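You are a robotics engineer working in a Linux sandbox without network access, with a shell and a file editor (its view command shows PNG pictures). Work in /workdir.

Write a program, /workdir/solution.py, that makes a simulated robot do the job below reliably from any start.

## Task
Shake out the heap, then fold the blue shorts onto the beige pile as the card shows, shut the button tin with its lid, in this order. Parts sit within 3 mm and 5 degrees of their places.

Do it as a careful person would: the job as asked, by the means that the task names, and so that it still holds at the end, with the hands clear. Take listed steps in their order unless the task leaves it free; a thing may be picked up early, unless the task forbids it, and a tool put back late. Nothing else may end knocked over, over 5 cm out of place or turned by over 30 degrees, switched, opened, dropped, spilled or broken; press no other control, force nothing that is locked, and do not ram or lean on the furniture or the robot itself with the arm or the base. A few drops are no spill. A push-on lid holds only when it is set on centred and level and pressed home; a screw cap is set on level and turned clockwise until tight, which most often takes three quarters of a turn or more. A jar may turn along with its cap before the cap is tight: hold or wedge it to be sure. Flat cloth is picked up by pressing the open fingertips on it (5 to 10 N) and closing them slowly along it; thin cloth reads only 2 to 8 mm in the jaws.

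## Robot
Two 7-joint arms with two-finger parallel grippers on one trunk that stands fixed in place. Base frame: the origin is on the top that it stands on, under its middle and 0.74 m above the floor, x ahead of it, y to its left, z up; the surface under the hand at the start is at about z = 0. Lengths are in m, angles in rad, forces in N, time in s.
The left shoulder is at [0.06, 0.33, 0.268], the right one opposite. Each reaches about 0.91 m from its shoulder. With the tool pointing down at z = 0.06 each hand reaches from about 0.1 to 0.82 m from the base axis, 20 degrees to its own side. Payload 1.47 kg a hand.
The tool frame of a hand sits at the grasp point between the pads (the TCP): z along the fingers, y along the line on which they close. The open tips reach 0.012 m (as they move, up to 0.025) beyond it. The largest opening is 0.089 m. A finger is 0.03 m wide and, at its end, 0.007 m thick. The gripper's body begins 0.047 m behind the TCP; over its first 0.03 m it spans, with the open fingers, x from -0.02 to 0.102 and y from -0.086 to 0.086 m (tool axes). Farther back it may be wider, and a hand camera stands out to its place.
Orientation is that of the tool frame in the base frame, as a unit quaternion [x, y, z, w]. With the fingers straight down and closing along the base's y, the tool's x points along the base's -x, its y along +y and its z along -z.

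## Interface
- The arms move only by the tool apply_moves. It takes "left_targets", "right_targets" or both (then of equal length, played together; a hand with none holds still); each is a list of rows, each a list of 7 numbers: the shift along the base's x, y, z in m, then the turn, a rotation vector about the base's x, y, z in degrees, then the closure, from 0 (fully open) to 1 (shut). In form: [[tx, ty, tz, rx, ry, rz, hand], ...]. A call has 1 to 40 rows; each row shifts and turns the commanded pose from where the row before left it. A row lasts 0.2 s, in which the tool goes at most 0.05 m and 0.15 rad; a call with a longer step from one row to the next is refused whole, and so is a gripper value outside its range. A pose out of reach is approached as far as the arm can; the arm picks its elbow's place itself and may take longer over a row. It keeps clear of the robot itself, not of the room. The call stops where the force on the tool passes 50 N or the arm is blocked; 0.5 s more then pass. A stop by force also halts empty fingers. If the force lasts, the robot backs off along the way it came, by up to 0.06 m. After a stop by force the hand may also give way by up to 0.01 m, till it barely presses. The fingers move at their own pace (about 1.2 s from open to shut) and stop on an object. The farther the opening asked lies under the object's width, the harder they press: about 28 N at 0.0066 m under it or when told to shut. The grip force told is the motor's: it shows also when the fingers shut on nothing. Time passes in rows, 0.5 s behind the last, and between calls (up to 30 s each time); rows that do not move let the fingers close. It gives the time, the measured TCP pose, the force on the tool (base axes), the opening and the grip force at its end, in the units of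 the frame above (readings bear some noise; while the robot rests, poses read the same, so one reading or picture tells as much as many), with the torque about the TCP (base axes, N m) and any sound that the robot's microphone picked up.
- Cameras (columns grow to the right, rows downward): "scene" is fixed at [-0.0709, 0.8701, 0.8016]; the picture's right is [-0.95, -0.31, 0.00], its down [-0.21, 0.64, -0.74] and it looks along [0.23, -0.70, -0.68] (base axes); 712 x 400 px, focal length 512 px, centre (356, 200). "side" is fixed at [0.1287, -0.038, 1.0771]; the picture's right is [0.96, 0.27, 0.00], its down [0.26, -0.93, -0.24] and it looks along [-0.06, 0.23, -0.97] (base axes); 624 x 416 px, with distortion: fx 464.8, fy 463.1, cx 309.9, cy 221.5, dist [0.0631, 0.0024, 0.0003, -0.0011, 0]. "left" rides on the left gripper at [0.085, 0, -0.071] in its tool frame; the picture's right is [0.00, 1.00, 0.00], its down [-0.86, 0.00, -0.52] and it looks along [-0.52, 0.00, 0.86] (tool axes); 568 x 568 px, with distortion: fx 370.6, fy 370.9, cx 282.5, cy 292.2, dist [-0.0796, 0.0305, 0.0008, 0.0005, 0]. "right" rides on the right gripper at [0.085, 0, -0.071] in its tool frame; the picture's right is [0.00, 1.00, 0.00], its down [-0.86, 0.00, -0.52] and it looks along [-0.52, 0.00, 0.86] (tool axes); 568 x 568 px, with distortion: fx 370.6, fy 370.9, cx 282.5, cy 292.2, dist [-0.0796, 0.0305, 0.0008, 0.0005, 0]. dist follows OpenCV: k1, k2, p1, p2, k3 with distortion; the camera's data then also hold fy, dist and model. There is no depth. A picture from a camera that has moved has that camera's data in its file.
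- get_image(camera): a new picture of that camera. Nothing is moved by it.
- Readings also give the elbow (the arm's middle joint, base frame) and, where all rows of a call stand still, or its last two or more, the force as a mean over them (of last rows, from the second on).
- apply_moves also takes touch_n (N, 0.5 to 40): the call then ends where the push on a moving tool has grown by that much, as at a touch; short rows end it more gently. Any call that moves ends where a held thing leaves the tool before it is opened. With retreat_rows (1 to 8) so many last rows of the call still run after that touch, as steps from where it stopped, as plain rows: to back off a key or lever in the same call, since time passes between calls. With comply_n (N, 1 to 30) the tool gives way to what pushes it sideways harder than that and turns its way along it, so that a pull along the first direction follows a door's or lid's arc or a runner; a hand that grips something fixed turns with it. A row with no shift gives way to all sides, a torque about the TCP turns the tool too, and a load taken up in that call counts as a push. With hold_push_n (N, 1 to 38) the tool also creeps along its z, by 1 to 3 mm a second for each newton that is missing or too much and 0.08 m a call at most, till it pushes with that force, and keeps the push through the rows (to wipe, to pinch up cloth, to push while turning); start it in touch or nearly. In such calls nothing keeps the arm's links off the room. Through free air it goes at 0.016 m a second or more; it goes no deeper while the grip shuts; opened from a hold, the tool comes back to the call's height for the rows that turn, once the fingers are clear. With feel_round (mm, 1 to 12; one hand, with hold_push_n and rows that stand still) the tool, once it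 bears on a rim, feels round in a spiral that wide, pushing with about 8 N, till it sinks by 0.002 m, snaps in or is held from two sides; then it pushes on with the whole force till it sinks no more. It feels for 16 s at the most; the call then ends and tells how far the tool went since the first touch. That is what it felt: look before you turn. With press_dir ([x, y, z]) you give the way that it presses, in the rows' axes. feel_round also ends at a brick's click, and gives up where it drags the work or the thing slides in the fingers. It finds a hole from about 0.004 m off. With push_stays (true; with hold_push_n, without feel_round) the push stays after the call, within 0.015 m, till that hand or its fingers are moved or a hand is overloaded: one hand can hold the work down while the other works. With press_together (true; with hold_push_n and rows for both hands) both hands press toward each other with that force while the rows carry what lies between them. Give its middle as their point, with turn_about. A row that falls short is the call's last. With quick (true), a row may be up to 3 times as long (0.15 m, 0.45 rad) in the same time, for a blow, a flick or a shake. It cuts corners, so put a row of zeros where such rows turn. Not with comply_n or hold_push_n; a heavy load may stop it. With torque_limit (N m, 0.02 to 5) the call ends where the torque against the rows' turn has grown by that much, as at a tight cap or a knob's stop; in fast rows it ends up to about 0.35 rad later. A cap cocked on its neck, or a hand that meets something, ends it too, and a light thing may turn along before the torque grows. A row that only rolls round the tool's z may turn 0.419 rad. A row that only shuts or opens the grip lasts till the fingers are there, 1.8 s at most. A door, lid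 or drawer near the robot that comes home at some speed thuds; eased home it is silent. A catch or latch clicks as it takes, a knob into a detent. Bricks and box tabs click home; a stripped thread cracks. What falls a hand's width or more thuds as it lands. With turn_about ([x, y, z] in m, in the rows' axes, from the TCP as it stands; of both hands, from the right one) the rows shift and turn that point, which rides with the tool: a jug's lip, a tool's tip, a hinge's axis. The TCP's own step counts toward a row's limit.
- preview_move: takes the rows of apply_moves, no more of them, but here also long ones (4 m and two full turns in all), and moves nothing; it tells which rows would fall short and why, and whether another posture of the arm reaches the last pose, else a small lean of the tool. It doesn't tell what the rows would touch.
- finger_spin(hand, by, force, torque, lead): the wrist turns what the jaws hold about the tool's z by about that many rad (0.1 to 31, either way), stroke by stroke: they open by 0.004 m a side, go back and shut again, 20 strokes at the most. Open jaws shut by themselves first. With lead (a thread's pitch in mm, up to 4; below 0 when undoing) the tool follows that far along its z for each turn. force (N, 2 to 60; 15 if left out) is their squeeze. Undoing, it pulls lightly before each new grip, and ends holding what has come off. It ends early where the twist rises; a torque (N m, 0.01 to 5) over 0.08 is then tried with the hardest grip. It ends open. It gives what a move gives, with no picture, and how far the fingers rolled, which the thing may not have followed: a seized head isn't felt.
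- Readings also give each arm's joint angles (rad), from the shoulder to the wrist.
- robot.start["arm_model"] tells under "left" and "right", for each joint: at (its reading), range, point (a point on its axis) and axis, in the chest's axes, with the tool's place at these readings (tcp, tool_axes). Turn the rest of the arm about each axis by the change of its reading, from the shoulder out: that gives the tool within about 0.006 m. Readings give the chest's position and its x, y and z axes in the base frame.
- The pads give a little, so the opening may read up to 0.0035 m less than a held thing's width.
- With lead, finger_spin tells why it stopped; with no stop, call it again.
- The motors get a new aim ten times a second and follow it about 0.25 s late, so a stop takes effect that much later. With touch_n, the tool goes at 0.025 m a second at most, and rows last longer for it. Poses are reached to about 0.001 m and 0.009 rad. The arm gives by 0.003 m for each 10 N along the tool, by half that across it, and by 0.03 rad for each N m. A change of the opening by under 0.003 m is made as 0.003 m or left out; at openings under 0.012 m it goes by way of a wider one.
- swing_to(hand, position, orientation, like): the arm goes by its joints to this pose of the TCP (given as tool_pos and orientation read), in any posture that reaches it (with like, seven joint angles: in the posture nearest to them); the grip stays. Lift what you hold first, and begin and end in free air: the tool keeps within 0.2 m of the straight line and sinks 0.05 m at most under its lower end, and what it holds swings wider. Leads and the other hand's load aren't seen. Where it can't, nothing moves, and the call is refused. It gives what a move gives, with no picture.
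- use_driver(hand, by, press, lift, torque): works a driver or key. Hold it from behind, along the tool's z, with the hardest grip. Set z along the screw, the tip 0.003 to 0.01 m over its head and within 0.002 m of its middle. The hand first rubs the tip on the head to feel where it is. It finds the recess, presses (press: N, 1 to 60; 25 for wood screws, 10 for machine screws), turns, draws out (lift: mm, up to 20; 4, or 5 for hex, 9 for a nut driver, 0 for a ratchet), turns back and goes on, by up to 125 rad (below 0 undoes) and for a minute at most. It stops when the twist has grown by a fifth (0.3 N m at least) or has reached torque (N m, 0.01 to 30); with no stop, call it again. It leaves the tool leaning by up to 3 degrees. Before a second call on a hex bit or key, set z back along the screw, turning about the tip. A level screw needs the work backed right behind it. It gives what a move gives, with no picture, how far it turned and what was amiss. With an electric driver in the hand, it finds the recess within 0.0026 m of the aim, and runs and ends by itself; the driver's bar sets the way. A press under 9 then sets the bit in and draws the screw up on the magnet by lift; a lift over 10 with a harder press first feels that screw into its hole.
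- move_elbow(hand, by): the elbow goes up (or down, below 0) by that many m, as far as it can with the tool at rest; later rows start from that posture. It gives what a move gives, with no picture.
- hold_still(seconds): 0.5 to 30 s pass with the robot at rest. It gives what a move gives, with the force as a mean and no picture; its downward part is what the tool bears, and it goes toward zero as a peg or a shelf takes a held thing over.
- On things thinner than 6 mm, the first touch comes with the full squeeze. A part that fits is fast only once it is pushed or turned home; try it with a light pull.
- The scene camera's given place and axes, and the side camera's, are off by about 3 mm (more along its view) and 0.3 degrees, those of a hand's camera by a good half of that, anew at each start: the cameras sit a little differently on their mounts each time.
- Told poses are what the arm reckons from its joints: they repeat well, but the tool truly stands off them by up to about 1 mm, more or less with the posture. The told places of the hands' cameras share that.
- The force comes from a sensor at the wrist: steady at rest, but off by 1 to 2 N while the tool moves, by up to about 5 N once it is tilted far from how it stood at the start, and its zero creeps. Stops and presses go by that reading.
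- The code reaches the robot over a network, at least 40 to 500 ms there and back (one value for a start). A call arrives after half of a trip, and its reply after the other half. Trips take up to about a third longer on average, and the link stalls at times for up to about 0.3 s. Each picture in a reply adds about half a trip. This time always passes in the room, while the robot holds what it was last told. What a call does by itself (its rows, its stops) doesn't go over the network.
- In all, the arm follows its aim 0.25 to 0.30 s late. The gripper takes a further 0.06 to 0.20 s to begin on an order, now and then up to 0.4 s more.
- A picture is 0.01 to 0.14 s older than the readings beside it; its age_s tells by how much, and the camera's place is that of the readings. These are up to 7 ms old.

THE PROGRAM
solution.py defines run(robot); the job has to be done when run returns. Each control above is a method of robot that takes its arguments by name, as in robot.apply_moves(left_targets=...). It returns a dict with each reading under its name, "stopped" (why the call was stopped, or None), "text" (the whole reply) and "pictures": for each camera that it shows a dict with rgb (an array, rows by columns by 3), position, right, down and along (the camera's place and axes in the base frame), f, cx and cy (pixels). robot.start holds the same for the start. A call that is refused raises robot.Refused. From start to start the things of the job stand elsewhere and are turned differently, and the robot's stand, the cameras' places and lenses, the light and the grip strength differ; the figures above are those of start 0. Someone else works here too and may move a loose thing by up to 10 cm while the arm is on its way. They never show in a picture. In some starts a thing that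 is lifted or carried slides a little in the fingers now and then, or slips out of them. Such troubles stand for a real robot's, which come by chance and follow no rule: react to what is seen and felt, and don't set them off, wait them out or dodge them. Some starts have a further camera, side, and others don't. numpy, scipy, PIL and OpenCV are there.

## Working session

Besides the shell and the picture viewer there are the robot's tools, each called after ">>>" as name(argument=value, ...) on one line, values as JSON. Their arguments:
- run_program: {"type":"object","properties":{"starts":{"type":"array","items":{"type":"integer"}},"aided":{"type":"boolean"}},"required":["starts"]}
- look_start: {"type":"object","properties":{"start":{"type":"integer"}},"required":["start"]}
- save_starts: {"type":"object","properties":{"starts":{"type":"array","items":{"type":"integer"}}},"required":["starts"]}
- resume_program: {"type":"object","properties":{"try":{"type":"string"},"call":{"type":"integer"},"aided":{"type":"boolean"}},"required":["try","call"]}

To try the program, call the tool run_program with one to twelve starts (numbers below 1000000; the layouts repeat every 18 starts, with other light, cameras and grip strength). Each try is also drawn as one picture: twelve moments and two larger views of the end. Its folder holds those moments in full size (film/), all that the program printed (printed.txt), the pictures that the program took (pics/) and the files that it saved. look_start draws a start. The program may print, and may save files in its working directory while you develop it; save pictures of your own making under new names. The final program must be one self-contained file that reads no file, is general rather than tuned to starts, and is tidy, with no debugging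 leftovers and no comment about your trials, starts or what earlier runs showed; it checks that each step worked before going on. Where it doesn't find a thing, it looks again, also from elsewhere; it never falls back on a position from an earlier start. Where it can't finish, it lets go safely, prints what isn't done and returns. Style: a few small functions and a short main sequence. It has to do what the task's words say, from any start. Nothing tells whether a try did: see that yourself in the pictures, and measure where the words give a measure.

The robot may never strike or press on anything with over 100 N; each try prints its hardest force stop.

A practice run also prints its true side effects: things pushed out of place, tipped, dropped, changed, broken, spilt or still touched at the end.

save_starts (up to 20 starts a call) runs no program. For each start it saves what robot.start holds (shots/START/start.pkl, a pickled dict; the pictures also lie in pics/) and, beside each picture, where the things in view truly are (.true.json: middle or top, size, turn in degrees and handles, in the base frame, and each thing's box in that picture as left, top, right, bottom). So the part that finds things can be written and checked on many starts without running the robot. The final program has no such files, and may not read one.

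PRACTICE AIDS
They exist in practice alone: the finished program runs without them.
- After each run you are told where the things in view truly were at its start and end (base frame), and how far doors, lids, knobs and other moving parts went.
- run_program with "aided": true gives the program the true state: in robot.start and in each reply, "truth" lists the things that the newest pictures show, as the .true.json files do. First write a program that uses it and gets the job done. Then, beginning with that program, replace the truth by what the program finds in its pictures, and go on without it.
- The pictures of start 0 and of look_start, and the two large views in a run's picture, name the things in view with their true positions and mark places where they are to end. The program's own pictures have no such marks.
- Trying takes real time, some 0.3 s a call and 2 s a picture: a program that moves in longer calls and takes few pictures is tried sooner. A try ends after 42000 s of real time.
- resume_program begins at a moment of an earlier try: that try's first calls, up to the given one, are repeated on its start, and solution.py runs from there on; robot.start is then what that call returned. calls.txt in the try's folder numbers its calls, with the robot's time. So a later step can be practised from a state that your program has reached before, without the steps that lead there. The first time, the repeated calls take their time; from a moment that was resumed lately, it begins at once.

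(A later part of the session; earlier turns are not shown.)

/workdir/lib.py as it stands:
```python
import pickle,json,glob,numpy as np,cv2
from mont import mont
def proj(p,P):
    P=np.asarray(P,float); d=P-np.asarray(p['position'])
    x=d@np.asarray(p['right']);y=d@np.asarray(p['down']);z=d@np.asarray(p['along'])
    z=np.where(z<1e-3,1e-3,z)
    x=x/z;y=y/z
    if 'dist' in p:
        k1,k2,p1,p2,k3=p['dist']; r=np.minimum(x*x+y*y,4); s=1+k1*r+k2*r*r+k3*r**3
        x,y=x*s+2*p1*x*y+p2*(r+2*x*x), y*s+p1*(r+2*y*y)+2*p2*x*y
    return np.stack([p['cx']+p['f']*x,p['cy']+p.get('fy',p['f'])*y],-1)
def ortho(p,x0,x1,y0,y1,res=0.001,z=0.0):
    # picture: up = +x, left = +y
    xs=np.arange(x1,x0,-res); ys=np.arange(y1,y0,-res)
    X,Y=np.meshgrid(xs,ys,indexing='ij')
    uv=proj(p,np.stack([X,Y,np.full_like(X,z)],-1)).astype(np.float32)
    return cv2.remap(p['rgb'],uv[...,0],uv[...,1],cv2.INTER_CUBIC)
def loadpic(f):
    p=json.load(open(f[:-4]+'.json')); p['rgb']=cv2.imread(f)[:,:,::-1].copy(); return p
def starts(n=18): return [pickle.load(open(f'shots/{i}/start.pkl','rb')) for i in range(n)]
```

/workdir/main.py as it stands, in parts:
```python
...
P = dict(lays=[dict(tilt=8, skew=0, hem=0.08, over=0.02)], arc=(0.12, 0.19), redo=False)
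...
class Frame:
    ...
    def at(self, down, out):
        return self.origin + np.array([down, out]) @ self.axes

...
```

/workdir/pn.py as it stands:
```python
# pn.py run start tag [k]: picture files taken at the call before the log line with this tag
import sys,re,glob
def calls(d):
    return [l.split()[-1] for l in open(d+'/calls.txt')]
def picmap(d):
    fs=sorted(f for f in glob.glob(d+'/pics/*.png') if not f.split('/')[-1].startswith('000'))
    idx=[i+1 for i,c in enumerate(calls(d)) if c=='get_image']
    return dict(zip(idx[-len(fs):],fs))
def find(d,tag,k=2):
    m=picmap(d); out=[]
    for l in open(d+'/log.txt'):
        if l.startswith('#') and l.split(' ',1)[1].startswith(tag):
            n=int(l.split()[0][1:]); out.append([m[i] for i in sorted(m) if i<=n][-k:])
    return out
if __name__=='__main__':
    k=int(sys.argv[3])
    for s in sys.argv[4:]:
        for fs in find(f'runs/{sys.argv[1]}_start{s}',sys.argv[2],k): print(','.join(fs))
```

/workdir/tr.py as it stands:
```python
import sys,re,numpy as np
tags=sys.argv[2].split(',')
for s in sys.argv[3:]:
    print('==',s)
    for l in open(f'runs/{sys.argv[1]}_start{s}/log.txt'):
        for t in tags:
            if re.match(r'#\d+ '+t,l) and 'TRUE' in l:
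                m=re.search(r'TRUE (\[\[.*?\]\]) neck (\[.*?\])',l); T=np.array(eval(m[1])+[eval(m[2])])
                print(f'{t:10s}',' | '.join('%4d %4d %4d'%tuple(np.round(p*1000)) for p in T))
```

View /workdir/v/a.png

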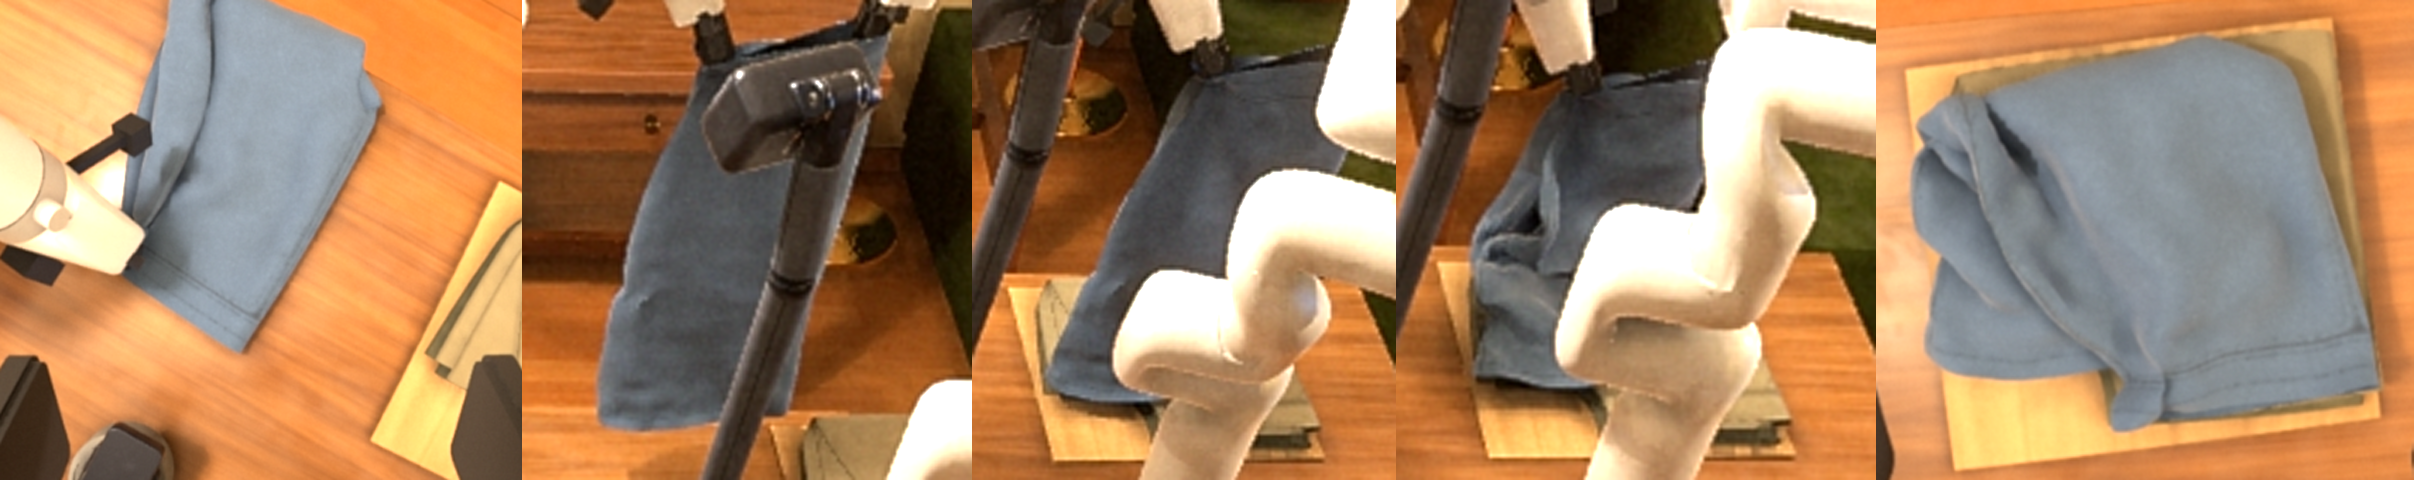

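View /workdir/runs/021_start10/film.png

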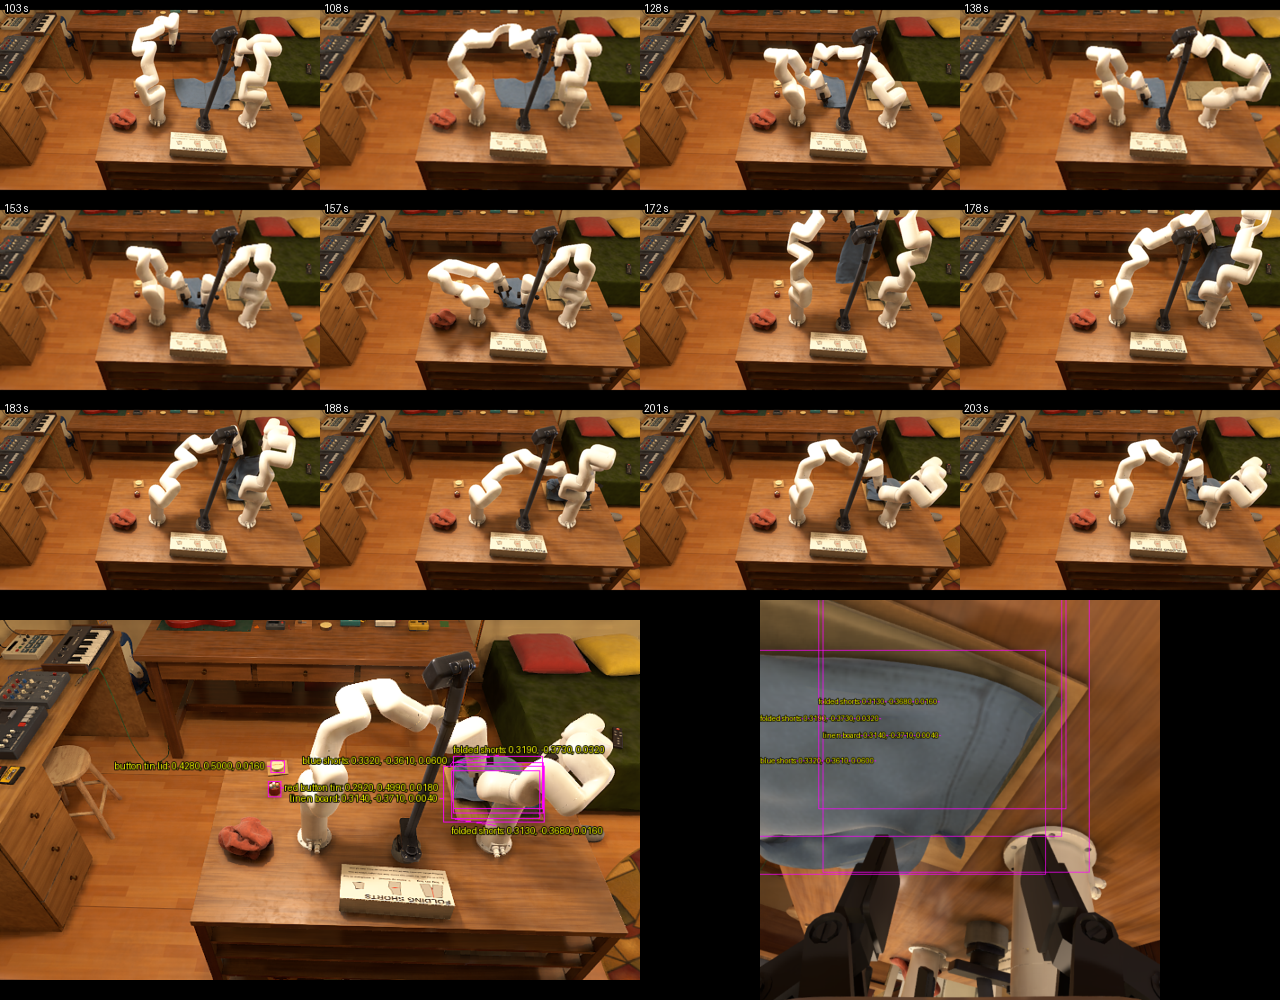

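```bash
cd /workdir && which gcc g++ cc clang tcc rustc go node; nproc; free -g | head -2; python3 -V; python3 -c "
import importlib
for m in 'numba mujoco torch jax taichi warp cffi Cython pybullet matplotlib skimage sklearn'.split():
    print(m, bool(importlib.util.find_spec(m)))" 2>&1 | tr '\n' ' '; ls old; grep -n "^def fold_legs" -A48 old/main018.py
```

```text
2
               total        used        free      shared  buff/cache   available
Mem:               3           0           3           0           0           3
Python 3.13.15
Traceback (most recent call last):   File "<string>", line 4, in <module>     print(m, bool(importlib.util.find_spec(m)))                   ^^^^^^^^^^^^^^ AttributeError: module 'importlib' has no attribute 'util' band.py
core.py
dbg.py
dev018.py
dry.py
e.py
e_kin.py
e_lid.py
main012.py
main018.py
main019.py
sol012.py
534:def fold_legs(arms, pile, y):
535-    """Lay the right half on the left one, by its waist corner and its hip."""
536-    cloth = survey(arms, pile, y)
537-    shorts = open_shorts(cloth)
538-    if not shorts:
539-        raise Trouble("the shorts do not lie open")
540-    local = shorts.local(GRID[cloth])
541-    downs = {"right": min(0.255, TABLE_EDGE - 0.03 - shorts.at(0, -0.27)[0]), "left": 0.025}
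542-    edges = {h: (edge_at(local, down, -1), edge_at(local, down, 1)) for h, down in downs.items()}
543-    grips = {h: Grip(shorts.at(downs[h], edges[h][0] + 0.008), shorts.angle, 0.04) for h in downs}
544-    for h, grip in grips.items():
545-        arms.swing(h, [*grip.at, 0.14], grip.yaw, [0, 0], FULL)
546-    pinch(arms, pile, grips)
547-
548-    def swept(turn, rise=0.0, out=0.0):
549-        legs = {}
550-        for h, (source, target) in edges.items():
551-            middle, radius = (source + target) / 2, (target - source) / 2 - 0.025
552-            z = TIPS + 0.02 + PILE_TOP * (1 - turn / 180) + P["lift1"] * np.sin(np.radians(turn)) + rise
553-            legs[h] = dict(at=[*shorts.at(downs[h], middle - radius * np.cos(np.radians(turn)) + out), z],
554-                           lean=[0, -25 * SIDE[h] * min(turn / 90, 1)])
555-        return legs
556-
557-    arms.carry(HANDS, *[swept(turn) for turn in (25, 55, 90, 125, 155, 180)])
558-    note("leg held", arms=arms)
559-    arms.move({h: dict(gap=0.04) for h in HANDS}, {**swept(180, 0.015, P["brush"]), "speed": 0.02}, swept(180, 0.09, P["brush"] + 0.02))
560-    arms.move({"right": dict(at=[0.45, y - 0.1, 0.25]), "speed": 0.08})
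561-
562-
563-def doubled_shorts(cloth):
564-    """Frame of the doubled shorts, with the origin at the waist end of their fold."""
565-    points = GRID[cloth]
566-    corner = points[np.argmax(points @ [-1, -1])]
567-    rough = Frame(corner, 0).local(points)
568-    downs = np.arange(0.04, 0.23, 0.02)
569-    slope, offset = np.polyfit(downs, [edge_at(rough, down, -1) for down in downs], 1)
570-    shorts = Frame(corner + [0, offset], np.degrees(np.arctan(slope)))
571-    local = shorts.local(points)
572-    shorts = Frame(shorts.at(np.percentile(local[(local[:, 1] > 0.02) & (local[:, 1] < 0.17), 0], 1), 0), shorts.angle)
573-    fit = overlap(cloth, shorts, HALF, 0.26)
574-    note("doubled", cloth=cloth, frame=shorts, fit=fit)
575-    if fit < 0.75:
576-        raise Trouble("the legs do not lie on each other")
577-    return shorts
578-
579-
580-def edge_grip(shorts, local, hand, kind):
581-    g, inward = GRIPS[kind], -SIDE[hand] * shorts.axes[1]
582-    scoop = kind[0] == "S"which: no gcc in (/usr/local/sbin:/usr/local/bin:/usr/sbin:/usr/bin:/sbin:/bin)
which: no g++ in (/usr/local/sbin:/usr/local/bin:/usr/sbin:/usr/bin:/sbin:/bin)
which: no cc in (/usr/local/sbin:/usr/local/bin:/usr/sbin:/usr/bin:/sbin:/bin)
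which: no clang in (/usr/local/sbin:/usr/local/bin:/usr/sbin:/usr/bin:/sbin:/bin)
which: no tcc in (/usr/local/sbin:/usr/local/bin:/usr/sbin:/usr/bin:/sbin:/bin)
which: no rustc in (/usr/local/sbin:/usr/local/bin:/usr/sbin:/usr/bin:/sbin:/bin)
which: no go in (/usr/local/sbin:/usr/local/bin:/usr/sbin:/usr/bin:/sbin:/bin)
which: no node in (/usr/local/sbin:/usr/local/bin:/usr/sbin:/usr/bin:/sbin:/bin)
```

```bash
cd /workdir && python3 -m pip list 2>/dev/null | head -30; python3 - <<'E'
import importlib.util as u
for m in 'numba mujoco torch jax taichi warp cffi Cython pybullet matplotlib skimage sklearn scipy cv2'.split(): print(m, bool(u.find_spec(m)),end='; ')
E
python3 pn.py 019 doubled 2 1 2 3 6 7 9 10 12 13 15 16 5; cat dual.py | head -30
```

```text
numba False; mujoco True; torch False; jax False; taichi False; warp False; cffi False; Cython False; pybullet False; matplotlib False; skimage False; sklearn False; scipy True; cv2 True; runs/019_start1/pics/093_left.png,runs/019_start1/pics/094_right.png
runs/019_start6/pics/154_left.png,runs/019_start6/pics/155_right.png
runs/019_start7/pics/091_left.png,runs/019_start7/pics/092_right.png
runs/019_start9/pics/093_left.png,runs/019_start9/pics/094_right.png
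runs/019_start10/pics/092_left.png,runs/019_start10/pics/093_right.png
runs/019_start12/pics/108_left.png,runs/019_start12/pics/109_right.png
runs/019_start15/pics/161_left.png,runs/019_start15/pics/162_right.png
# dual.py box res cols  left.png,right.png ... : stitched ortho
from lib import *
import sys
def view(fs,box,res,z=0.005):
    x0,x1,y0,y1=box
    xs=np.arange(x1,x0,-res); ys=np.arange(y1,y0,-res); X,Y=np.meshgrid(xs,ys,indexing='ij')
    o=None;best=np.full(X.shape,9.)
    for f in fs:
        p=loadpic(f); im=ortho(p,x0,x1,y0,y1,res,z).astype(np.float32)
        uv=proj(p,np.stack([X,Y,np.full_like(X,z)],-1)); x=(uv[...,0]-p['cx'])/p['f']; y=(uv[...,1]-p['cy'])/p['f']
        d=np.hypot(X-p['position'][0],Y-p['position'][1])+(~(((abs(x)<.34)|(y<.12))&(y<.68)&(abs(x)<.74)&(y>-.76)))*2
        m=im[...,2]>im[...,0]
        if m.any(): im*=115/np.median(im[m])
        if o is None:o=im.copy()
        o[d<best]=im[d<best]; best=np.minimum(best,d)
    g=np.log(o.mean(2)+5); d=cv2.GaussianBlur(g,(0,0),0.0007/res)-cv2.GaussianBlur(g,(0,0),0.005/res)
    o=o*np.exp(np.clip(d,-0.15,0.15)*2*(o[...,2]>o[...,0]))[...,None]
    o=np.ascontiguousarray(np.clip(o,0,255).astype(np.uint8)[...,::-1])
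    for x in np.arange(np.ceil(x0*20)/20,x1,0.05):
        for y in np.arange(np.ceil(y0*20)/20,y1,0.05): cv2.circle(o,(int((y1-y)/res),int((x1-x)/res)),1,(255,255,255),-1)
    for x in np.arange(np.ceil(x0*10)/10,x1,0.1): cv2.putText(o,'%.1f'%x,(2,int((x1-x)/res)+4),0,0.4,(255,255,255))
    for y in np.arange(np.ceil(y0*10)/10,y1,0.1): cv2.putText(o,'%.1f'%y,(int((y1-y)/res)-10,o.shape[0]-4),0,0.4,(255,255,255))
    return o
if __name__=='__main__':
    box=eval(sys.argv[1]); res=float(sys.argv[2]); cols=int(sys.argv[3]); fs=sys.argv[4:]
    cv2.imwrite('v/a.png',mont([view(f.split(','),box,res) for f in fs],cols,None,[f.split(',')[0][5:].replace('pics/','') for f in fs]))
```

```bash
cd /workdir && python3 -c "
import mujoco; print(mujoco.__version__)"; python3 dual.py "(0.1,0.56,-0.14,0.34)" 0.0012 4 $(python3 pn.py 019 doubled 2 1 6 7 9 10 12 15) runs/021_start10/pics/086_right.png; python3 tr.py 019 "open,leg held,doubled" 1 7 9 10 12; python3 tr.py 019 "spread,laid held" 1 7 9 10
```

```text
3.10.0
== 1
open        595 -339   60 |  507  186 -216 |  271  174    7 |  220 -183   43 |  236  -20    2
leg held    603  181   30 |  499  160 -297 |  319  160   12 |  268  138   42 |  279  -26   11
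doubled     555  144 -125 |  509  139 -240 |  262  171   10 |  167  141   28 |  212  -16    2
== 7
open        583 -287   24 |  521  221 -162 |  194  201    9 |  169 -170   38 |  170    5    2
leg held    605  252   -6 |  507  190 -169 |  199  174    2 |  194  169   37 |  175   33   24
doubled     537  275 -110 |  494  188 -154 |  180  176    2 |  160  213   14 |  155   33   19
== 9
open        595 -339   78 |  504  169 -197 |  274  203    8 |  183 -157   12 |  230   17    2
leg held    602  193   49 |  488  159 -197 |  277  188   20 |  260  132   23 |  224   16    1
doubled     552  128 -121 |  488  129 -164 |  233  196   18 |  167  141   21 |  166   27    2
== 10
open        594 -332   53 |  505  198 -148 |  181  152    7 |  169 -213   40 |  170  -46    2
leg held    602  215   27 |  501  181 -148 |  181  129    6 |  180  118   36 |  170  -10   22
doubled     567  221  -93 |  492  176 -138 |  169  128    3 |  155  142   20 |  156  -14   18
== 12
open        594 -279   37 |  521  246 -161 |  191  238   12 |  144 -133   32 |  161   46    2
leg held    608  284   19 |  517  237 -161 |  192  222   11 |  185  204   33 |  162   39   11
doubled     569  231 -101 |  504  242 -154 |  181  225   10 |  157  211   30 |  154   39    8
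== 1
spread      330 -338  610 |  335  235  579 |  298  158  235 |  303 -217  220 |  316  -36  205
laid held   595 -338   60 |  597  236   30 |  237  159    7 |  216 -190   46 |  222  -36    2
== 7
spread      337 -286  570 |  331  270  618 |  276  195  201 |  308 -178  188 |  313    5  171
laid held   583 -286   23 |  596  270   68 |  182  198    9 |  166 -174   37 |  164    2    2
== 9
spread      330 -338  627 |  319  239  567 |  279  188  245 |  287 -175  193 |  319    7  206
laid held   595 -339   77 |  581  241   17 |  256  193    6 |  181 -163   11 |  226   11    2
== 10
spread      330 -332  603 |  330  240  619 |  300  149  194 |  326 -227  185 |  325  -45  171
laid held   594 -332   53 |  595  240   70 |  175  148    7 |  168 -214   40 |  169  -48    2
```

View /workdir/v/a.png

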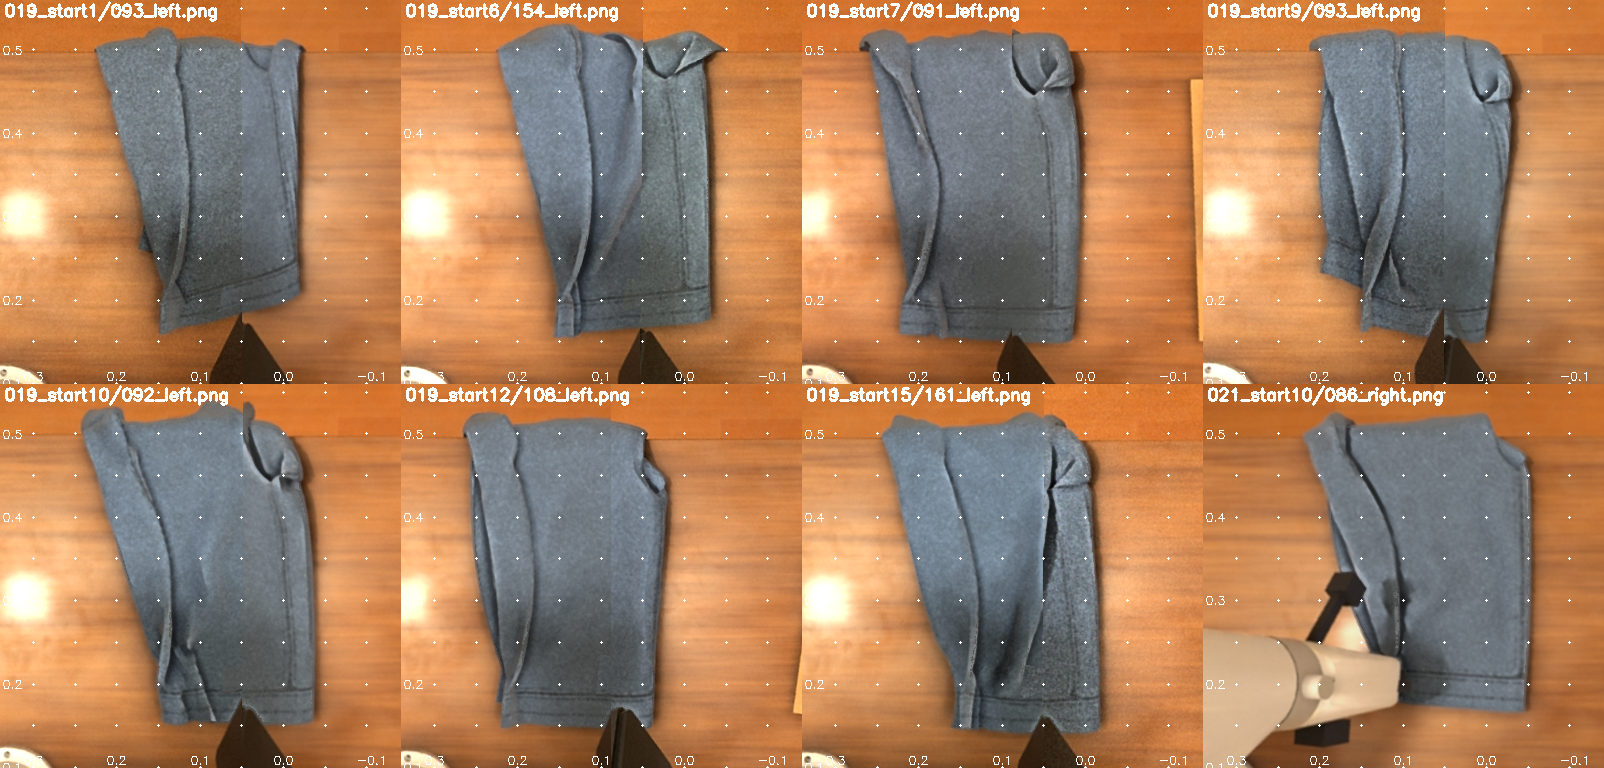

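```bash
mkdir -p /workdir/sur && cd /workdir/sur && cat > cl.py <<'E'
"""my own rough cloth model, for rehearsing hand paths"""
import mujoco,numpy as np,cv2,time,copy
from scipy.spatial import Delaunay
HALF=np.array([[0,0],[0,0.185],[0.04,0.185],[0.15,0.232],[0.28,0.265],[0.46,0.30],[0.465,0.07],[0.28,0]])
def mesh(h=0.031):
    V=[];T=[]
    rows=np.r_[np.linspace(0,0.28,round(0.28/h)+1),np.linspace(0.28,0.463,round(0.183/h)+1)[1:]]
    n=round(0.235/h); ids={}
    for s in(1,-1):
        for i,d in enumerate(rows):
            o=np.interp(d,[0,0.04,0.15,0.28,0.463],[0.185,0.187,0.232,0.265,0.30]); inn=np.interp(d,[0.28,0.463],[0,0.07])
            for j in range(n+1):
                if s<0 and j==0 and d<0.2801: ids[s,i,j]=ids[1,i,j]; continue
                ids[s,i,j]=len(V); V.append([d,s*(inn+(o-inn)*j/n)])
        for i in range(len(rows)-1):
            for j in range(n):
                a,b,c,d=ids[s,i,j],ids[s,i+1,j],ids[s,i+1,j+1],ids[s,i,j+1]
                ts=[(a,b,c),(a,c,d)] if (i+j)%2 else [(a,b,d),(b,c,d)]
                T+=[t if s>0 else t[::-1] for t in ts]
    return np.array(V),np.array(T)
K=16
class Sim:
    def __init__(s,h=0.031,young=3e5,mu_t=0.3,mu_c=0.6,dt=0.002,pile=(0.193,-0.531,0),air=0.25,mass=0.11,its=25):
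        s.V,s.T=mesh(h); s.pile=np.array(pile[:2]); s.air=air; s.N=len(s.V); s.mv=mass/s.N
        pts=' '.join(f'{x:.5f} {y:.5f} 0' for x,y in s.V); el=' '.join(map(str,s.T.ravel()))
        px,py=pile[:2]
        xml=f'''<mujoco><option timestep="{dt}" solver="CG" iterations="{its}" tolerance="1e-5" integrator="Euler" jacobian="sparse"/><size memory="200M"/>
        <worldbody><geom type="box" pos="0.0985 0.03 -0.02" size="0.3985 0.68 0.02" friction="{mu_t}" priority="1" solref="0.006 1"/>
        <geom type="box" pos="{px+0.1325} {py+0.1625} 0.004" size="0.1525 0.1725 0.004" friction="{mu_t}" priority="1" solref="0.006 1"/>
        <geom type="box" pos="{px+0.135} {py+0.098} 0.024" size="0.135 0.098 0.016" friction="{mu_c}" priority="1" solref="0.006 1"/>
        <geom type="box" pos="{px+0.1725} {py+0.245} 0.022" size="0.0975 0.05 0.014" friction="{mu_c}" priority="1" solref="0.006 1"/>
        {''.join(f'<body name="m{k}" mocap="true"/>' for k in range(K))}
        <flexcomp name="c" type="direct" dim="2" point="{pts}" element="{el}" radius="0.002" mass="{mass}">
        <edge equality="true" solref="0.004 1"/><contact selfcollide="auto" internal="false" friction="{mu_c}" solref="0.006 1" condim="3"/>
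        <elasticity young="{young}" poisson="0" thickness="0.001" elastic2d="bend" damping="0.0"/></flexcomp></worldbody>
        <equality>{''.join(f'<connect body1="c_0" body2="m{k}" anchor="0 0 0" active="false" solref="0.004 1" solimp="0.99 0.999 0.001"/>' for k in range(K))}</equality></mujoco>'''
        s.m=mujoco.MjModel.from_xml_string(xml); s.d=mujoco.MjData(s.m)
        s.eq=[i for i in range(s.m.neq) if s.m.eq_type[i]==mujoco.mjtEq.mjEQ_CONNECT]
        s.m.eq_data[s.eq,:6]=0; s.m.dof_damping[:]=s.mv*0.6
        s.body=s.m.flex_vertbodyid.copy(); s.base=s.m.body_pos[s.body].copy()
        s.hand={}; s.held={}; s.shots=[]
    @property
    def X(s): return s.base+s.d.qpos.reshape(-1,3)
    def set(s,X): s.d.qpos[:]=(X-s.base).ravel(); s.d.qvel[:]=0
    def vid(s,d,o): return int(np.linalg.norm(s.V-[d,o],axis=1).argmin())
    def grab(s,name,ids,at=None,squeeze=None):
        X=s.X; at=X[ids].mean(0) if at is None else np.array(at,float); s.hand[name]=np.r_[at,0,0,0]
        free=[k for k in range(K) if not s.d.eq_active[s.eq[k]]]; s.held[name]=[]
        for k,i in zip(free,ids):
            s.m.eq_obj1id[s.eq[k]]=s.body[i]; s.d.eq_active[s.eq[k]]=1; s.held[name].append((k,X[i]-at)); s.d.mocap_pos[k]=X[i]
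    def under(s,p,z=-0.01,r=0.024):
        """one vertex of each layer at this place"""
        X=s.X; D=np.linalg.norm(X[:,:2]-p,axis=1)+(X[:,2]<z); out=[]
        for i in np.argsort(D):
            if D[i]<r and all(np.linalg.norm(s.V[i]-s.V[j])>0.06 for j in out): out.append(int(i))
        return out
    def drop(s,name):
        for k,_ in s.held.pop(name): s.d.eq_active[s.eq[k]]=0
        s.hand.pop(name)
    def move(s,t=None,speed=0.2,**goals):
        from scipy.spatial.transform import Rotation as Rot
        a={h:s.hand[h].copy() for h in goals}; b={h:np.r_[g,a[h][len(g):]] for h,g in goals.items()}
        t=t or max([np.linalg.norm((b[h]-a[h])[:3]) for h in goals]+[0.2*speed])/speed
        n=max(1,round(t/s.m.opt.timestep/2))
        for i in range(n):
            for h in goals:
                s.hand[h]=p=a[h]+(b[h]-a[h])*(i+1)/n
                R=Rot.from_rotvec(p[3:],degrees=True).as_matrix()
                for k,o in s.held[h]: s.d.mocap_pos[k]=p[:3]+R@o
            if s.air and i%5==0:
                X=s.X; n3=np.cross(X[s.T[:,1]]-X[s.T[:,0]],X[s.T[:,2]]-X[s.T[:,0]]); N=np.zeros((s.N,3))
                for c in range(3): np.add.at(N,s.T[:,c],n3)
                N/=np.linalg.norm(N,axis=1)[:,None]+1e-12; v=s.d.qvel.reshape(-1,3)
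                s.d.qfrc_applied[:]=(-s.air*10*s.mv*(v*N).sum(1)[:,None]*N).ravel()
            mujoco.mj_step(s.m,s.d,2)
    def corners(s): return s.X[[s.vid(*p) for p in((0.463,-0.3),(0.463,0.3),(0,0.185),(0,-0.185),(0,0))]]
    def tell(s,tag): print(f'{tag:10s}',' | '.join('%4d %4d %4d'%tuple(np.round(p*1000)) for p in s.corners()),flush=True)
    def save(s): return dict(q=s.d.qpos.copy(),v=s.d.qvel.copy(),hand=copy.deepcopy(s.hand),held={h:[(k,o,int(s.m.eq_obj1id[s.eq[k]])) for k,o in l] for h,l in s.held.items()})
    def load(s,st):
        s.d.qpos[:]=st['q']; s.d.qvel[:]=st['v']; s.hand=copy.deepcopy(st['hand']); s.d.eq_active[s.eq]=0; s.held={}
        for h,l in st['held'].items():
            s.held[h]=[(k,o) for k,o,_ in l]
            for k,o,b in l: s.m.eq_obj1id[s.eq[k]]=b; s.d.eq_active[s.eq[k]]=1
        s.move(0.004,**{h:p for h,p in s.hand.items()})
    def view(s,tag='',az=0,el=90,size=300,span=0.56,mid=None):
        X=s.X; a,e=np.radians([az,el]); fw=np.array([np.cos(a)*np.cos(e),np.sin(a)*np.cos(e),-np.sin(e)]); rt=np.array([np.sin(a),-np.cos(a),0]); dn=np.cross(fw,rt)
        mid=(X.min(0)+X.max(0))/2 if mid is None else np.array(mid); P=lambda X:np.stack([(X-mid)@rt,(X-mid)@dn],-1)/span*size+size/2
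        im=np.full((size,size,3),40,np.uint8); poly=lambda p,c:cv2.fillPoly(im,[np.round(P(np.array(p))).astype(np.int32)],c)
        poly([[-.3,-.65,0],[.497,-.65,0],[.497,.7,0],[-.3,.7,0]],(60,100,150))
        poly(np.c_[s.pile+[[0,0],[0,0.19],[0.04,0.19],[0.075,0.205],[0.075,0.30],[0.24,0.29],[0.27,0.278],[0.27,0]],np.full(8,0.04)],(120,160,170))
        U=P(X); Z=(X-mid)@fw; zb=np.full((size,size),9.); L=-fw+0.6*rt-0.5*dn; L/=np.linalg.norm(L)
        for t in s.T:
            u=U[t]; lo=np.clip(np.floor(u.min(0)).astype(int),0,size); hi=np.clip(np.ceil(u.max(0)).astype(int)+1,0,size)
            M=np.array([u[1]-u[0],u[2]-u[0]])
            if (hi<=lo).any() or abs(np.linalg.det(M))<1e-6: continue
            G=np.stack(np.meshgrid(np.arange(lo[0],hi[0]),np.arange(lo[1],hi[1])),-1); w=(G-u[0])@np.linalg.inv(M); z=Z[t[0]]+w@(Z[t[1:]]-Z[t[0]])
            sl=np.s_[lo[1]:hi[1],lo[0]:hi[0]]; k=(w.min(-1)>=-1e-6)&(w.sum(-1)<=1+1e-6)&(z<zb[sl])
            n=np.cross(X[t[1]]-X[t[0]],X[t[2]]-X[t[0]]); n/=np.linalg.norm(n); f=n@fw<0; n=n if f else -n
            c=np.array([[(235,170,120),(150,215,130)],[(210,130,190),(110,200,235)]][int(s.V[t,1].sum()<0)][int(not f)])*(0.35+0.65*max(n@L,0))*(0.75 if s.V[t,0].max()<0.04 else 1)
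            im[sl][k]=c; zb[sl][k]=z[k]
        g=np.maximum(abs(np.diff(zb,axis=0,prepend=zb[:1])),abs(np.diff(zb,axis=1,prepend=zb[:,:1]))); im[g>0.005]//=3
        for p in s.hand.values(): cv2.circle(im,tuple(P(p[:3]).astype(int).tolist()),3,(0,0,255),-1)
        cv2.putText(im,tag,(3,12),0,0.42,(255,255,255)); s.shots.append(im)
def sheet(rows,f='../v/a.png'):
    w=max(sum(i.shape[1] for i in r) for r in rows)
    cv2.imwrite(f,np.vstack([np.pad(np.hstack(r),((0,0),(0,w-sum(i.shape[1] for i in r)),(0,0))) for r in rows]))
E
cat > t1.py <<'E'
from cl import *
import pickle,sys
s=Sim(young=float(sys.argv[1])); print(s.N,len(s.T))
s.set(np.c_[np.full(s.N,0.33),s.V[:,1]-0.04,0.15+s.V[:,0]])
s.grab('l',[s.vid(0.463,0.3)]); s.grab('r',[s.vid(0.463,-0.3)])
t=time.time()
def pair(x,z,**k): s.move(l=[x,-0.04+0.285,z],r=[x,-0.04-0.285,z],**k)
pair(0.33,0.61,t=1.5); s.tell('spread'); s.view('spread',0,10,span=0.7)
for p in((0.18,0.525),(0.18,0.485),(0.19,0.445),(0.22,0.41),(0.38,0.28),(0.54,0.14),(0.595,0.06)): pair(*p,speed=0.23)
s.move(0.7); s.tell('laid'); s.drop('l'); s.move(1.0); s.tell('open'); s.view('open',span=0.7); s.view('open',180,30,span=0.7)
print(time.time()-t,s.d.time,s.d.ncon); pickle.dump(s.save(),open('open.pkl','wb')); sheet([s.shots])
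E
OMP_NUM_THREADS=1 timeout 500 python3 t1.py 1.5e5
```

```text
278 480
spread      330 -325  610 |  330  245  610 |  340  146  138 |  336 -226  139 |  341  -40  135
laid        598 -338   70 |  602  229   58 |  492   41 -245 |  519 -151 -230 |  435  -55 -262
open        600 -309   73 |  462 -408 -548 |  576 -428 -486 |  607 -478 -284 |  555 -487 -369
12.302647590637207 6.791999999999474 40
```

View /workdir/v/a.png

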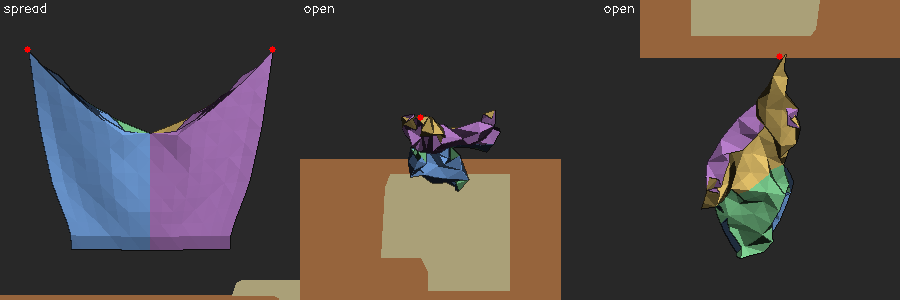

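```bash
cd /workdir/sur && python3 - <<'E'
s=open('cl.py').read()
old=s[s.index('        <flexcomp'):s.index('        <equality>')]
new='''        <flexcomp name="c" type="direct" dim="2" point="{pts}" element="{el}" radius="0.002" mass="{mass}">
        <edge equality="true" solref="0.004 1"/><contact selfcollide="none" contype="0" conaffinity="0"/>
        <elasticity young="{young}" poisson="0" thickness="0.001" elastic2d="bend" damping="0.0"/></flexcomp></worldbody>
        <deformable>{patches}</deformable>
'''
s=s.replace(old,new)
s=s.replace("        px,py=pile[:2]\n",'''        px,py=pile[:2]
        C=s.V[s.T].mean(1); key=(C[:,0]//0.095).astype(int)*10+np.digitize(C[:,1]-np.sign(C[:,1])*C[:,0]*0.18,[-0.095,0,0.095]); patches=''
        for k in np.unique(key):
            vs,e=np.unique(s.T[key==k],return_inverse=True)
            patches+=f'<flex name="p{k}" dim="2" radius="0.002" body="{" ".join(f"c_{v}" for v in vs)}" vertex="{"0 0 0 "*len(vs)}" element="{" ".join(map(str,e.ravel()))}"><contact selfcollide="auto" internal="false" friction="{mu_c}" solref="0.006 1" condim="3"/></flex>'
''')
s=s.replace("s.body=s.m.flex_vertbodyid.copy()","s.body=np.array([s.m.body(f'c_{i}').id for i in range(s.N)])")
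open('cl.py','w').write(s)
t=open('t1.py').read().replace("s.vid(0.463,0.3)","s.vid(0.43,0.27)").replace("s.vid(0.463,-0.3)","s.vid(0.43,-0.27)").replace("0.15+s.V","0.18+s.V")
open('t1.py','w').write(t)
E
OMP_NUM_THREADS=1 timeout 500 python3 t1.py 1.5e5
```

```text
278 480
spread     -19198 -1784 4561 | -3414 -7317 4846 | 4580 20449 -3072 | 15749 35252 13818 | 3786 -14852 7192
laid        264 -112  -12 |  451  290    7 |   16  169    6 |   92 -298   85 |   85 -161   24
open       -137898 72669 85065 | -20345 -35380 -98324 | -73145 -49732 -21126 | 40868 -104776 -60388 | -78207 -171610 -53611
264.1820125579834 0.054000000000000034 8688WARNING: flex 'p0' is not rigid and has no equality constraints or passive forces
Element name 'p0', id 0, line 10

WARNING: flex 'p1' is not rigid and has no equality constraints or passive forces
Element name 'p1', id 1, line 10

WARNING: flex 'p2' is not rigid and has no equality constraints or passive forces
Element name 'p2', id 2, line 10

WARNING: flex 'p3' is not rigid and has no equality constraints or passive forces
Element name 'p3', id 3, line 10

WARNING: flex 'p10' is not rigid and has no equality constraints or passive forces
Element name 'p10', id 4, line 10

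WARNING: flex 'p11' is not rigid and has no equality constraints or passive forces
Element name 'p11', id 5, line 10

WARNING: flex 'p12' is not rigid and has no equality constraints or passive forces
Element name 'p12', id 6, line 10

WARNING: flex 'p13' is not rigid and has no equality constraints or passive forces
Element name 'p13', id 7, line 10

WARNING: flex 'p20' is not rigid and has no equality constraints or passive forces
Element name 'p20', id 8, line 10

WARNING: flex 'p21' is not rigid and has no equality constraints or passive forces
Element name 'p21', id 9, line 10

WARNING: flex 'p22' is not rigid and has no equality constraints or passive forces
Element name 'p22', id 10, line 10

WARNING: flex 'p23' is not rigid and has no equality constraints or passive forces
Element name 'p23', id 11, line 10

WARNING: flex 'p30' is not rigid and has no equality constraints or passive forces
Element name 'p30', id 12, line 10

WARNING: flex 'p31' is not rigid and has no equality constraints or passive forces
Element name 'p31', id 13, line 10

WARNING: flex 'p32' is not rigid and has no equality constraints or passive forces
Element name 'p32', id 14, line 10

WARNING: flex 'p33' is not rigid and has no equality constraints or passive forces
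Element name 'p33', id 15, line 10

WARNING: flex 'p40' is not rigid and has no equality constraints or passive forces
Element name 'p40', id 16, line 10

WARNING: flex 'p41' is not rigid and has no equality constraints or passive forces
Element name 'p41', id 17, line 10

WARNING: flex 'p42' is not rigid and has no equality constraints or passive forces
Element name 'p42', id 18, line 10

WARNING: flex 'p43' is not rigid and has no equality constraints or passive forces
Element name 'p43', id 19, line 10

WARNING: Nan, Inf or huge value in QACC at DOF 64. The simulation is unstable. Time = 0.7560.
```

View /workdir/v/a.png

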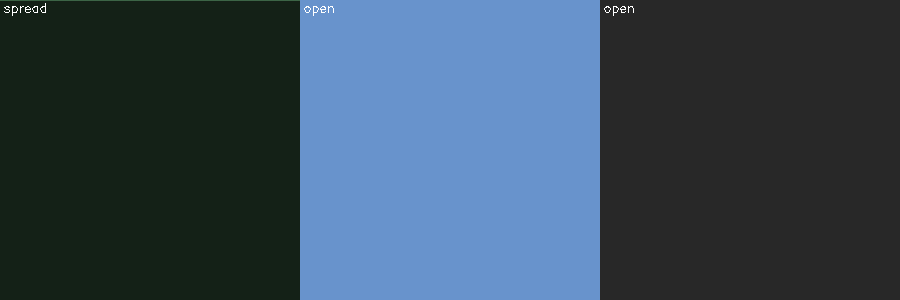

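```bash
cd /workdir/sur && rm -f MUJOCO_LOG.TXT; cat > cl2.py <<'E'
"""my own rough cloth model (projective dynamics), for rehearsing hand paths"""
import numpy as np,cv2,time,copy,scipy.sparse as sp
from scipy.spatial import cKDTree
from scipy.spatial.transform import Rotation as Rot
src=open(__file__.replace('cl2','cl')).read()
exec(src[src.index('HALF='):src.index('K=16')]); exec(src[src.index('def sheet'):])
def cross(a,b): return a[:,[1,2,0]]*b[:,[2,0,1]]-a[:,[2,0,1]]*b[:,[1,2,0]]
def dot(a,b): return np.einsum('ij,ij->i',a,b)
def nrm(a): return np.sqrt(dot(a,a))+1e-12
class Sim:
    def __init__(s,h=0.026,Lg=0.016,mu_t=0.3,mu_c=0.6,dt=0.003,pile=(0.193,-0.531),air=2.0,ks=12,th=0.004,damp=0.6):
        s.V,s.T=V,T=mesh(h); s.N=N=len(V); s.pile=np.array(pile[:2]); s.__dict__.update(mu_t=mu_t,mu_c=mu_c,dt=dt,air=air,th=th,ks=ks,damp=damp,h=h)
        ed={}
        for t in T:
            for i in range(3): ed.setdefault(tuple(sorted((t[i],t[(i+1)%3]))),[]).append(t[(i+2)%3])
        E=np.array(list(ed)); s.L=nrm(V[E[:,0]]-V[E[:,1]])
        s.D=sp.csr_matrix((np.tile([1.,-1],len(E)),(np.repeat(np.arange(len(E)),2),E.ravel())),shape=(len(E),N)); s.Dt=(ks*s.D.T).tocsr()
        ar=lambda a,b,c:abs((b-a)[0]*(c-a)[1]-(b-a)[1]*(c-a)[0])/2
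        cot=lambda a,b,c:(b-a)@(c-a)/(2*ar(a,b,c)); Q=np.zeros((N,N)); area=sum(ar(*V[t]) for t in T)
        for (a,b),o in ed.items():
            if len(o)==2:
                c,d=o; c01,c02,c03,c04=cot(V[a],V[b],V[c]),cot(V[a],V[b],V[d]),cot(V[b],V[a],V[c]),cot(V[b],V[a],V[d])
                k=np.array([c03+c04,c01+c02,-c01-c03,-c02-c04]); i=[a,b,c,d]; Q[np.ix_(i,i)]+=np.outer(k,k)/(ar(V[a],V[b],V[c])+ar(V[a],V[b],V[d]))
        s.A=np.eye(N)+ks*(s.D.T@s.D).toarray()+Q*Lg**3*9.81*dt*dt*N/area
        rim=np.array([e for e,o in ed.items() if len(o)==1])
        s.S=np.vstack([np.repeat(np.arange(N)[:,None],3,1),rim[:,[0,1,1]],T]); s.W=np.vstack([np.tile([1.,0,0],(N,1)),np.tile([.5,.5,0],(len(rim),1)),np.full((len(T),3),1/3)])
        s.P=sp.csr_matrix((s.W.ravel(),(np.repeat(np.arange(len(s.S)),3),s.S.ravel())),shape=(len(s.S),N)); s.P.eliminate_zeros(); s.Pt=s.P.T.tocsr()
        s.SV=s.P@V; s.TV=V[T].mean(1); s.VT=sp.csr_matrix((np.ones(T.size),(T.ravel(),np.repeat(np.arange(len(T)),3))),shape=(N,len(T)))
        px,py=s.pile
        s.boxes=[(np.array(a),np.array(b),m) for a,b,m in(([-.3,-.65,-.04],[.497,.71,0],mu_t),([px-.02,py-.01,-.02],[px+.285,py+.335,.008],mu_t),([px,py,-.02],[px+.27,py+.196,.04],mu_c),([px+.075,py+.1,-.02],[px+.27,py+.297,.036],mu_c))]
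        s.X=np.c_[V,np.zeros(N)]; s.v=np.zeros((N,3)); s.hand={}; s.held={}; s.shots=[]; s.t=0; s.n=0; s.keys=np.zeros(0,int); s.side=np.zeros(0); s.factor()
    def set(s,X): s.X=np.array(X,float); s.v[:]=0; s.n=0
    def factor(s):
        s.pin=np.array([i for l in s.held.values() for i,_ in l],int); A=s.A.copy(); A[s.pin,s.pin]+=300; s.inv=np.linalg.inv(A)
    def vid(s,d,o): return int(np.linalg.norm(s.V-[d,o],axis=1).argmin())
    def grab(s,name,ids,at=None):
        at=s.X[ids].mean(0) if at is None else np.array(at,float); s.hand[name]=np.r_[at,0,0,0]; s.held[name]=[(i,s.X[i]-at) for i in ids]; s.factor()
    def drop(s,name): s.held.pop(name); s.hand.pop(name); s.factor()
    def under(s,p,z=-0.01,r=0.024):
        X=s.X; D=np.linalg.norm(X[:,:2]-p,axis=1)+(X[:,2]<z); out=[]
        for i in np.argsort(D):
            if D[i]<r and all(np.linalg.norm(s.V[i]-s.V[j])>0.06 for j in out): out.append(int(i))
        return out
    def bary(s,p,t):
        a,b,c=(s.X[s.T[t,k]] for k in range(3)); n=cross(b-a,c-a); l=nrm(n); n/=l[:,None]; r=p-a
        w1=dot(cross(r,c-a),n)/l; w2=dot(cross(b-a,r),n)/l
        return np.stack([1-w1-w2,w1,w2],1),n,dot(r,n)
    def pairs(s):
        Y=s.P@s.X; m=cKDTree(Y).sparse_distance_matrix(cKDTree(s.X[s.T].mean(1)),s.h*0.95,output_type='ndarray'); i,t=m['i'],m['j']
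        k=nrm(s.SV[i]-s.TV[t])>s.h*1.15; i,t=i[k],t[k]; w,n,d=s.bary(Y[i],t); k=(w.min(1)>-0.12)&(abs(d)<0.012); i,t,w,n,d=i[k],t[k],w[k],n[k],d[k]
        keys=i*len(s.T)+t; side=np.sign(d)
        if len(s.keys):
            j=np.minimum(np.searchsorted(s.keys,keys),len(s.keys)-1); old=(s.keys[j]==keys)&(abs(d)<s.th); side[old]=s.side[j[old]]
        o=np.argsort(keys); s.keys,s.side=keys[o],side[o]
        w=np.maximum(w,0); w/=w.sum(1)[:,None]; val=np.c_[s.W[i],-w]
        s.C=sp.csr_matrix((val.ravel(),np.c_[s.S[i],s.T[t]].ravel(),np.arange(len(i)+1)*6),shape=(len(i),s.N)); s.Ct=s.C.T.tocsr(); s.Ca=abs(s.Ct); s.cn=n*side[:,None]; s.cw=dot(val,val)
        s.near=[np.flatnonzero(((Y>a-0.02)&(Y<b+0.02)).all(1)) for a,b,_ in s.boxes]
        s.near=[(k,s.P[k]) for k in s.near]; s.near=[(k,P,P.T.tocsr()) for k,P in s.near]
        n=s.VT@cross(s.X[s.T[:,1]]-s.X[s.T[:,0]],s.X[s.T[:,2]]-s.X[s.T[:,0]]); s.vn=n/nrm(n)[:,None]
    def step(s,pins):
        if s.n%3==0: s.pairs()
        s.n+=1; dt=s.dt; X0=s.X; v=s.v*(1-s.damp*dt)-s.air*dt*dot(s.v,s.vn)[:,None]*s.vn; v[:,2]-=9.81*dt
        Y=X0+v*dt; X=Y.copy(); Y[s.pin]+=300*pins
        for _ in range(3):
            e=s.D@X; X=s.inv@(Y+s.Dt@(e*(s.L/nrm(e))[:,None]))
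        for _ in range(2):
            if len(s.cw):
                r=s.C@X; pen=np.clip(s.th-dot(r,s.cn),0,0.0004); rel=s.C@(X-X0); rel-=dot(rel,s.cn)[:,None]*s.cn
                f=(pen[:,None]*s.cn-rel*np.minimum(1,s.mu_c*pen/nrm(rel))[:,None])/s.cw[:,None]
                load=np.maximum(s.Ca@((pen>0)*np.abs(1/np.sqrt(s.cw))),1); sc=(s.Ca.T@(1/load))/2
                X=X+s.Ct@(f*sc[:,None])
            for (a,b,mu),(k,P,Pt) in zip(s.boxes,s.near):
                if not len(k): continue
                p=P@X; g=p-np.clip(p,a,b); l=nrm(g); n=g/l[:,None]; ins=l<1e-9
                if ins.any():
                    dd=np.c_[b-p[ins],(p[ins]-a)[:,:2]]; j=dd.argmin(1); n[ins]=np.array([[1,0,0],[0,1,0],[0,0,1],[-1,0,0],[0,-1,0.]])[j]; l[ins]=-dd.min(1)
                pen=np.clip(s.th/2-l,0,0.002); rel=P@(X-X0); rel-=dot(rel,n)[:,None]*n
                f=pen[:,None]*n-rel*np.minimum(1,mu*pen/nrm(rel))[:,None]
                X=X+(Pt@f)/np.maximum(Pt@(pen>0),0.5)[:,None]
        X[s.pin]=pins; s.v=(X-X0)/dt; s.X=X; s.t+=dt
    def move(s,t=None,speed=0.2,**goals):
        a={h:s.hand[h].copy() for h in goals}; b={h:np.r_[g,a[h][len(g):]] for h,g in goals.items()}
        t=t or max([np.linalg.norm((b[h]-a[h])[:3]) for h in goals]+[0.2*speed])/speed; n=max(1,round(t/s.dt)); u=np.arange(1,n+1)[:,None]/n; pins=[np.zeros((n,0,3))]
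        for h,l in s.held.items():
            p=a[h]+(b[h]-a[h])*u if h in goals else np.tile(s.hand[h],(n,1)); s.hand[h]=p[-1].copy()
            pins.append(p[:,None,:3]+np.einsum('nij,kj->nki',Rot.from_rotvec(p[:,3:],degrees=True).as_matrix(),np.array([o for _,o in l])))
        for p in np.concatenate(pins,1): s.step(p)
    def save(s): return copy.deepcopy({k:getattr(s,k) for k in('X','v','hand','held','keys','side')})
    def load(s,st): s.__dict__.update(copy.deepcopy(st)); s.n=0; s.factor()
import textwrap
ns=dict(globals())
for a,b in(('    def corners','    def save'),('    def view','def sheet')): exec(textwrap.dedent(src[src.index(a):src.index(b)]),ns)
for k in('corners','tell','view'): setattr(Sim,k,ns[k])
E
sed -i 's/from cl import/from cl2 import/; s/young=/Lg=/; s/,s.d.time,s.d.ncon/,s.t/; s/0.43,0.27/0.437,0.27/; s/0.43,-0.27/0.437,-0.27/' t1.py; OMP_NUM_THREADS=1 timeout 500 python3 t1.py 0.016
```

```text
368 648
spread      324 -303  576 |  328  220  578 |  328  121  182 |  329 -201  184 |  319  -52  197
laid        566 -301   45 |  571  221   37 |  221  153    2 |  195 -182    2 |  217  -15   22
open        564 -305   42 |  574  195 -214 |  270  190    2 |  200 -175    2 |  234    8    2
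3.1250803470611572 6.7950000000001465
```

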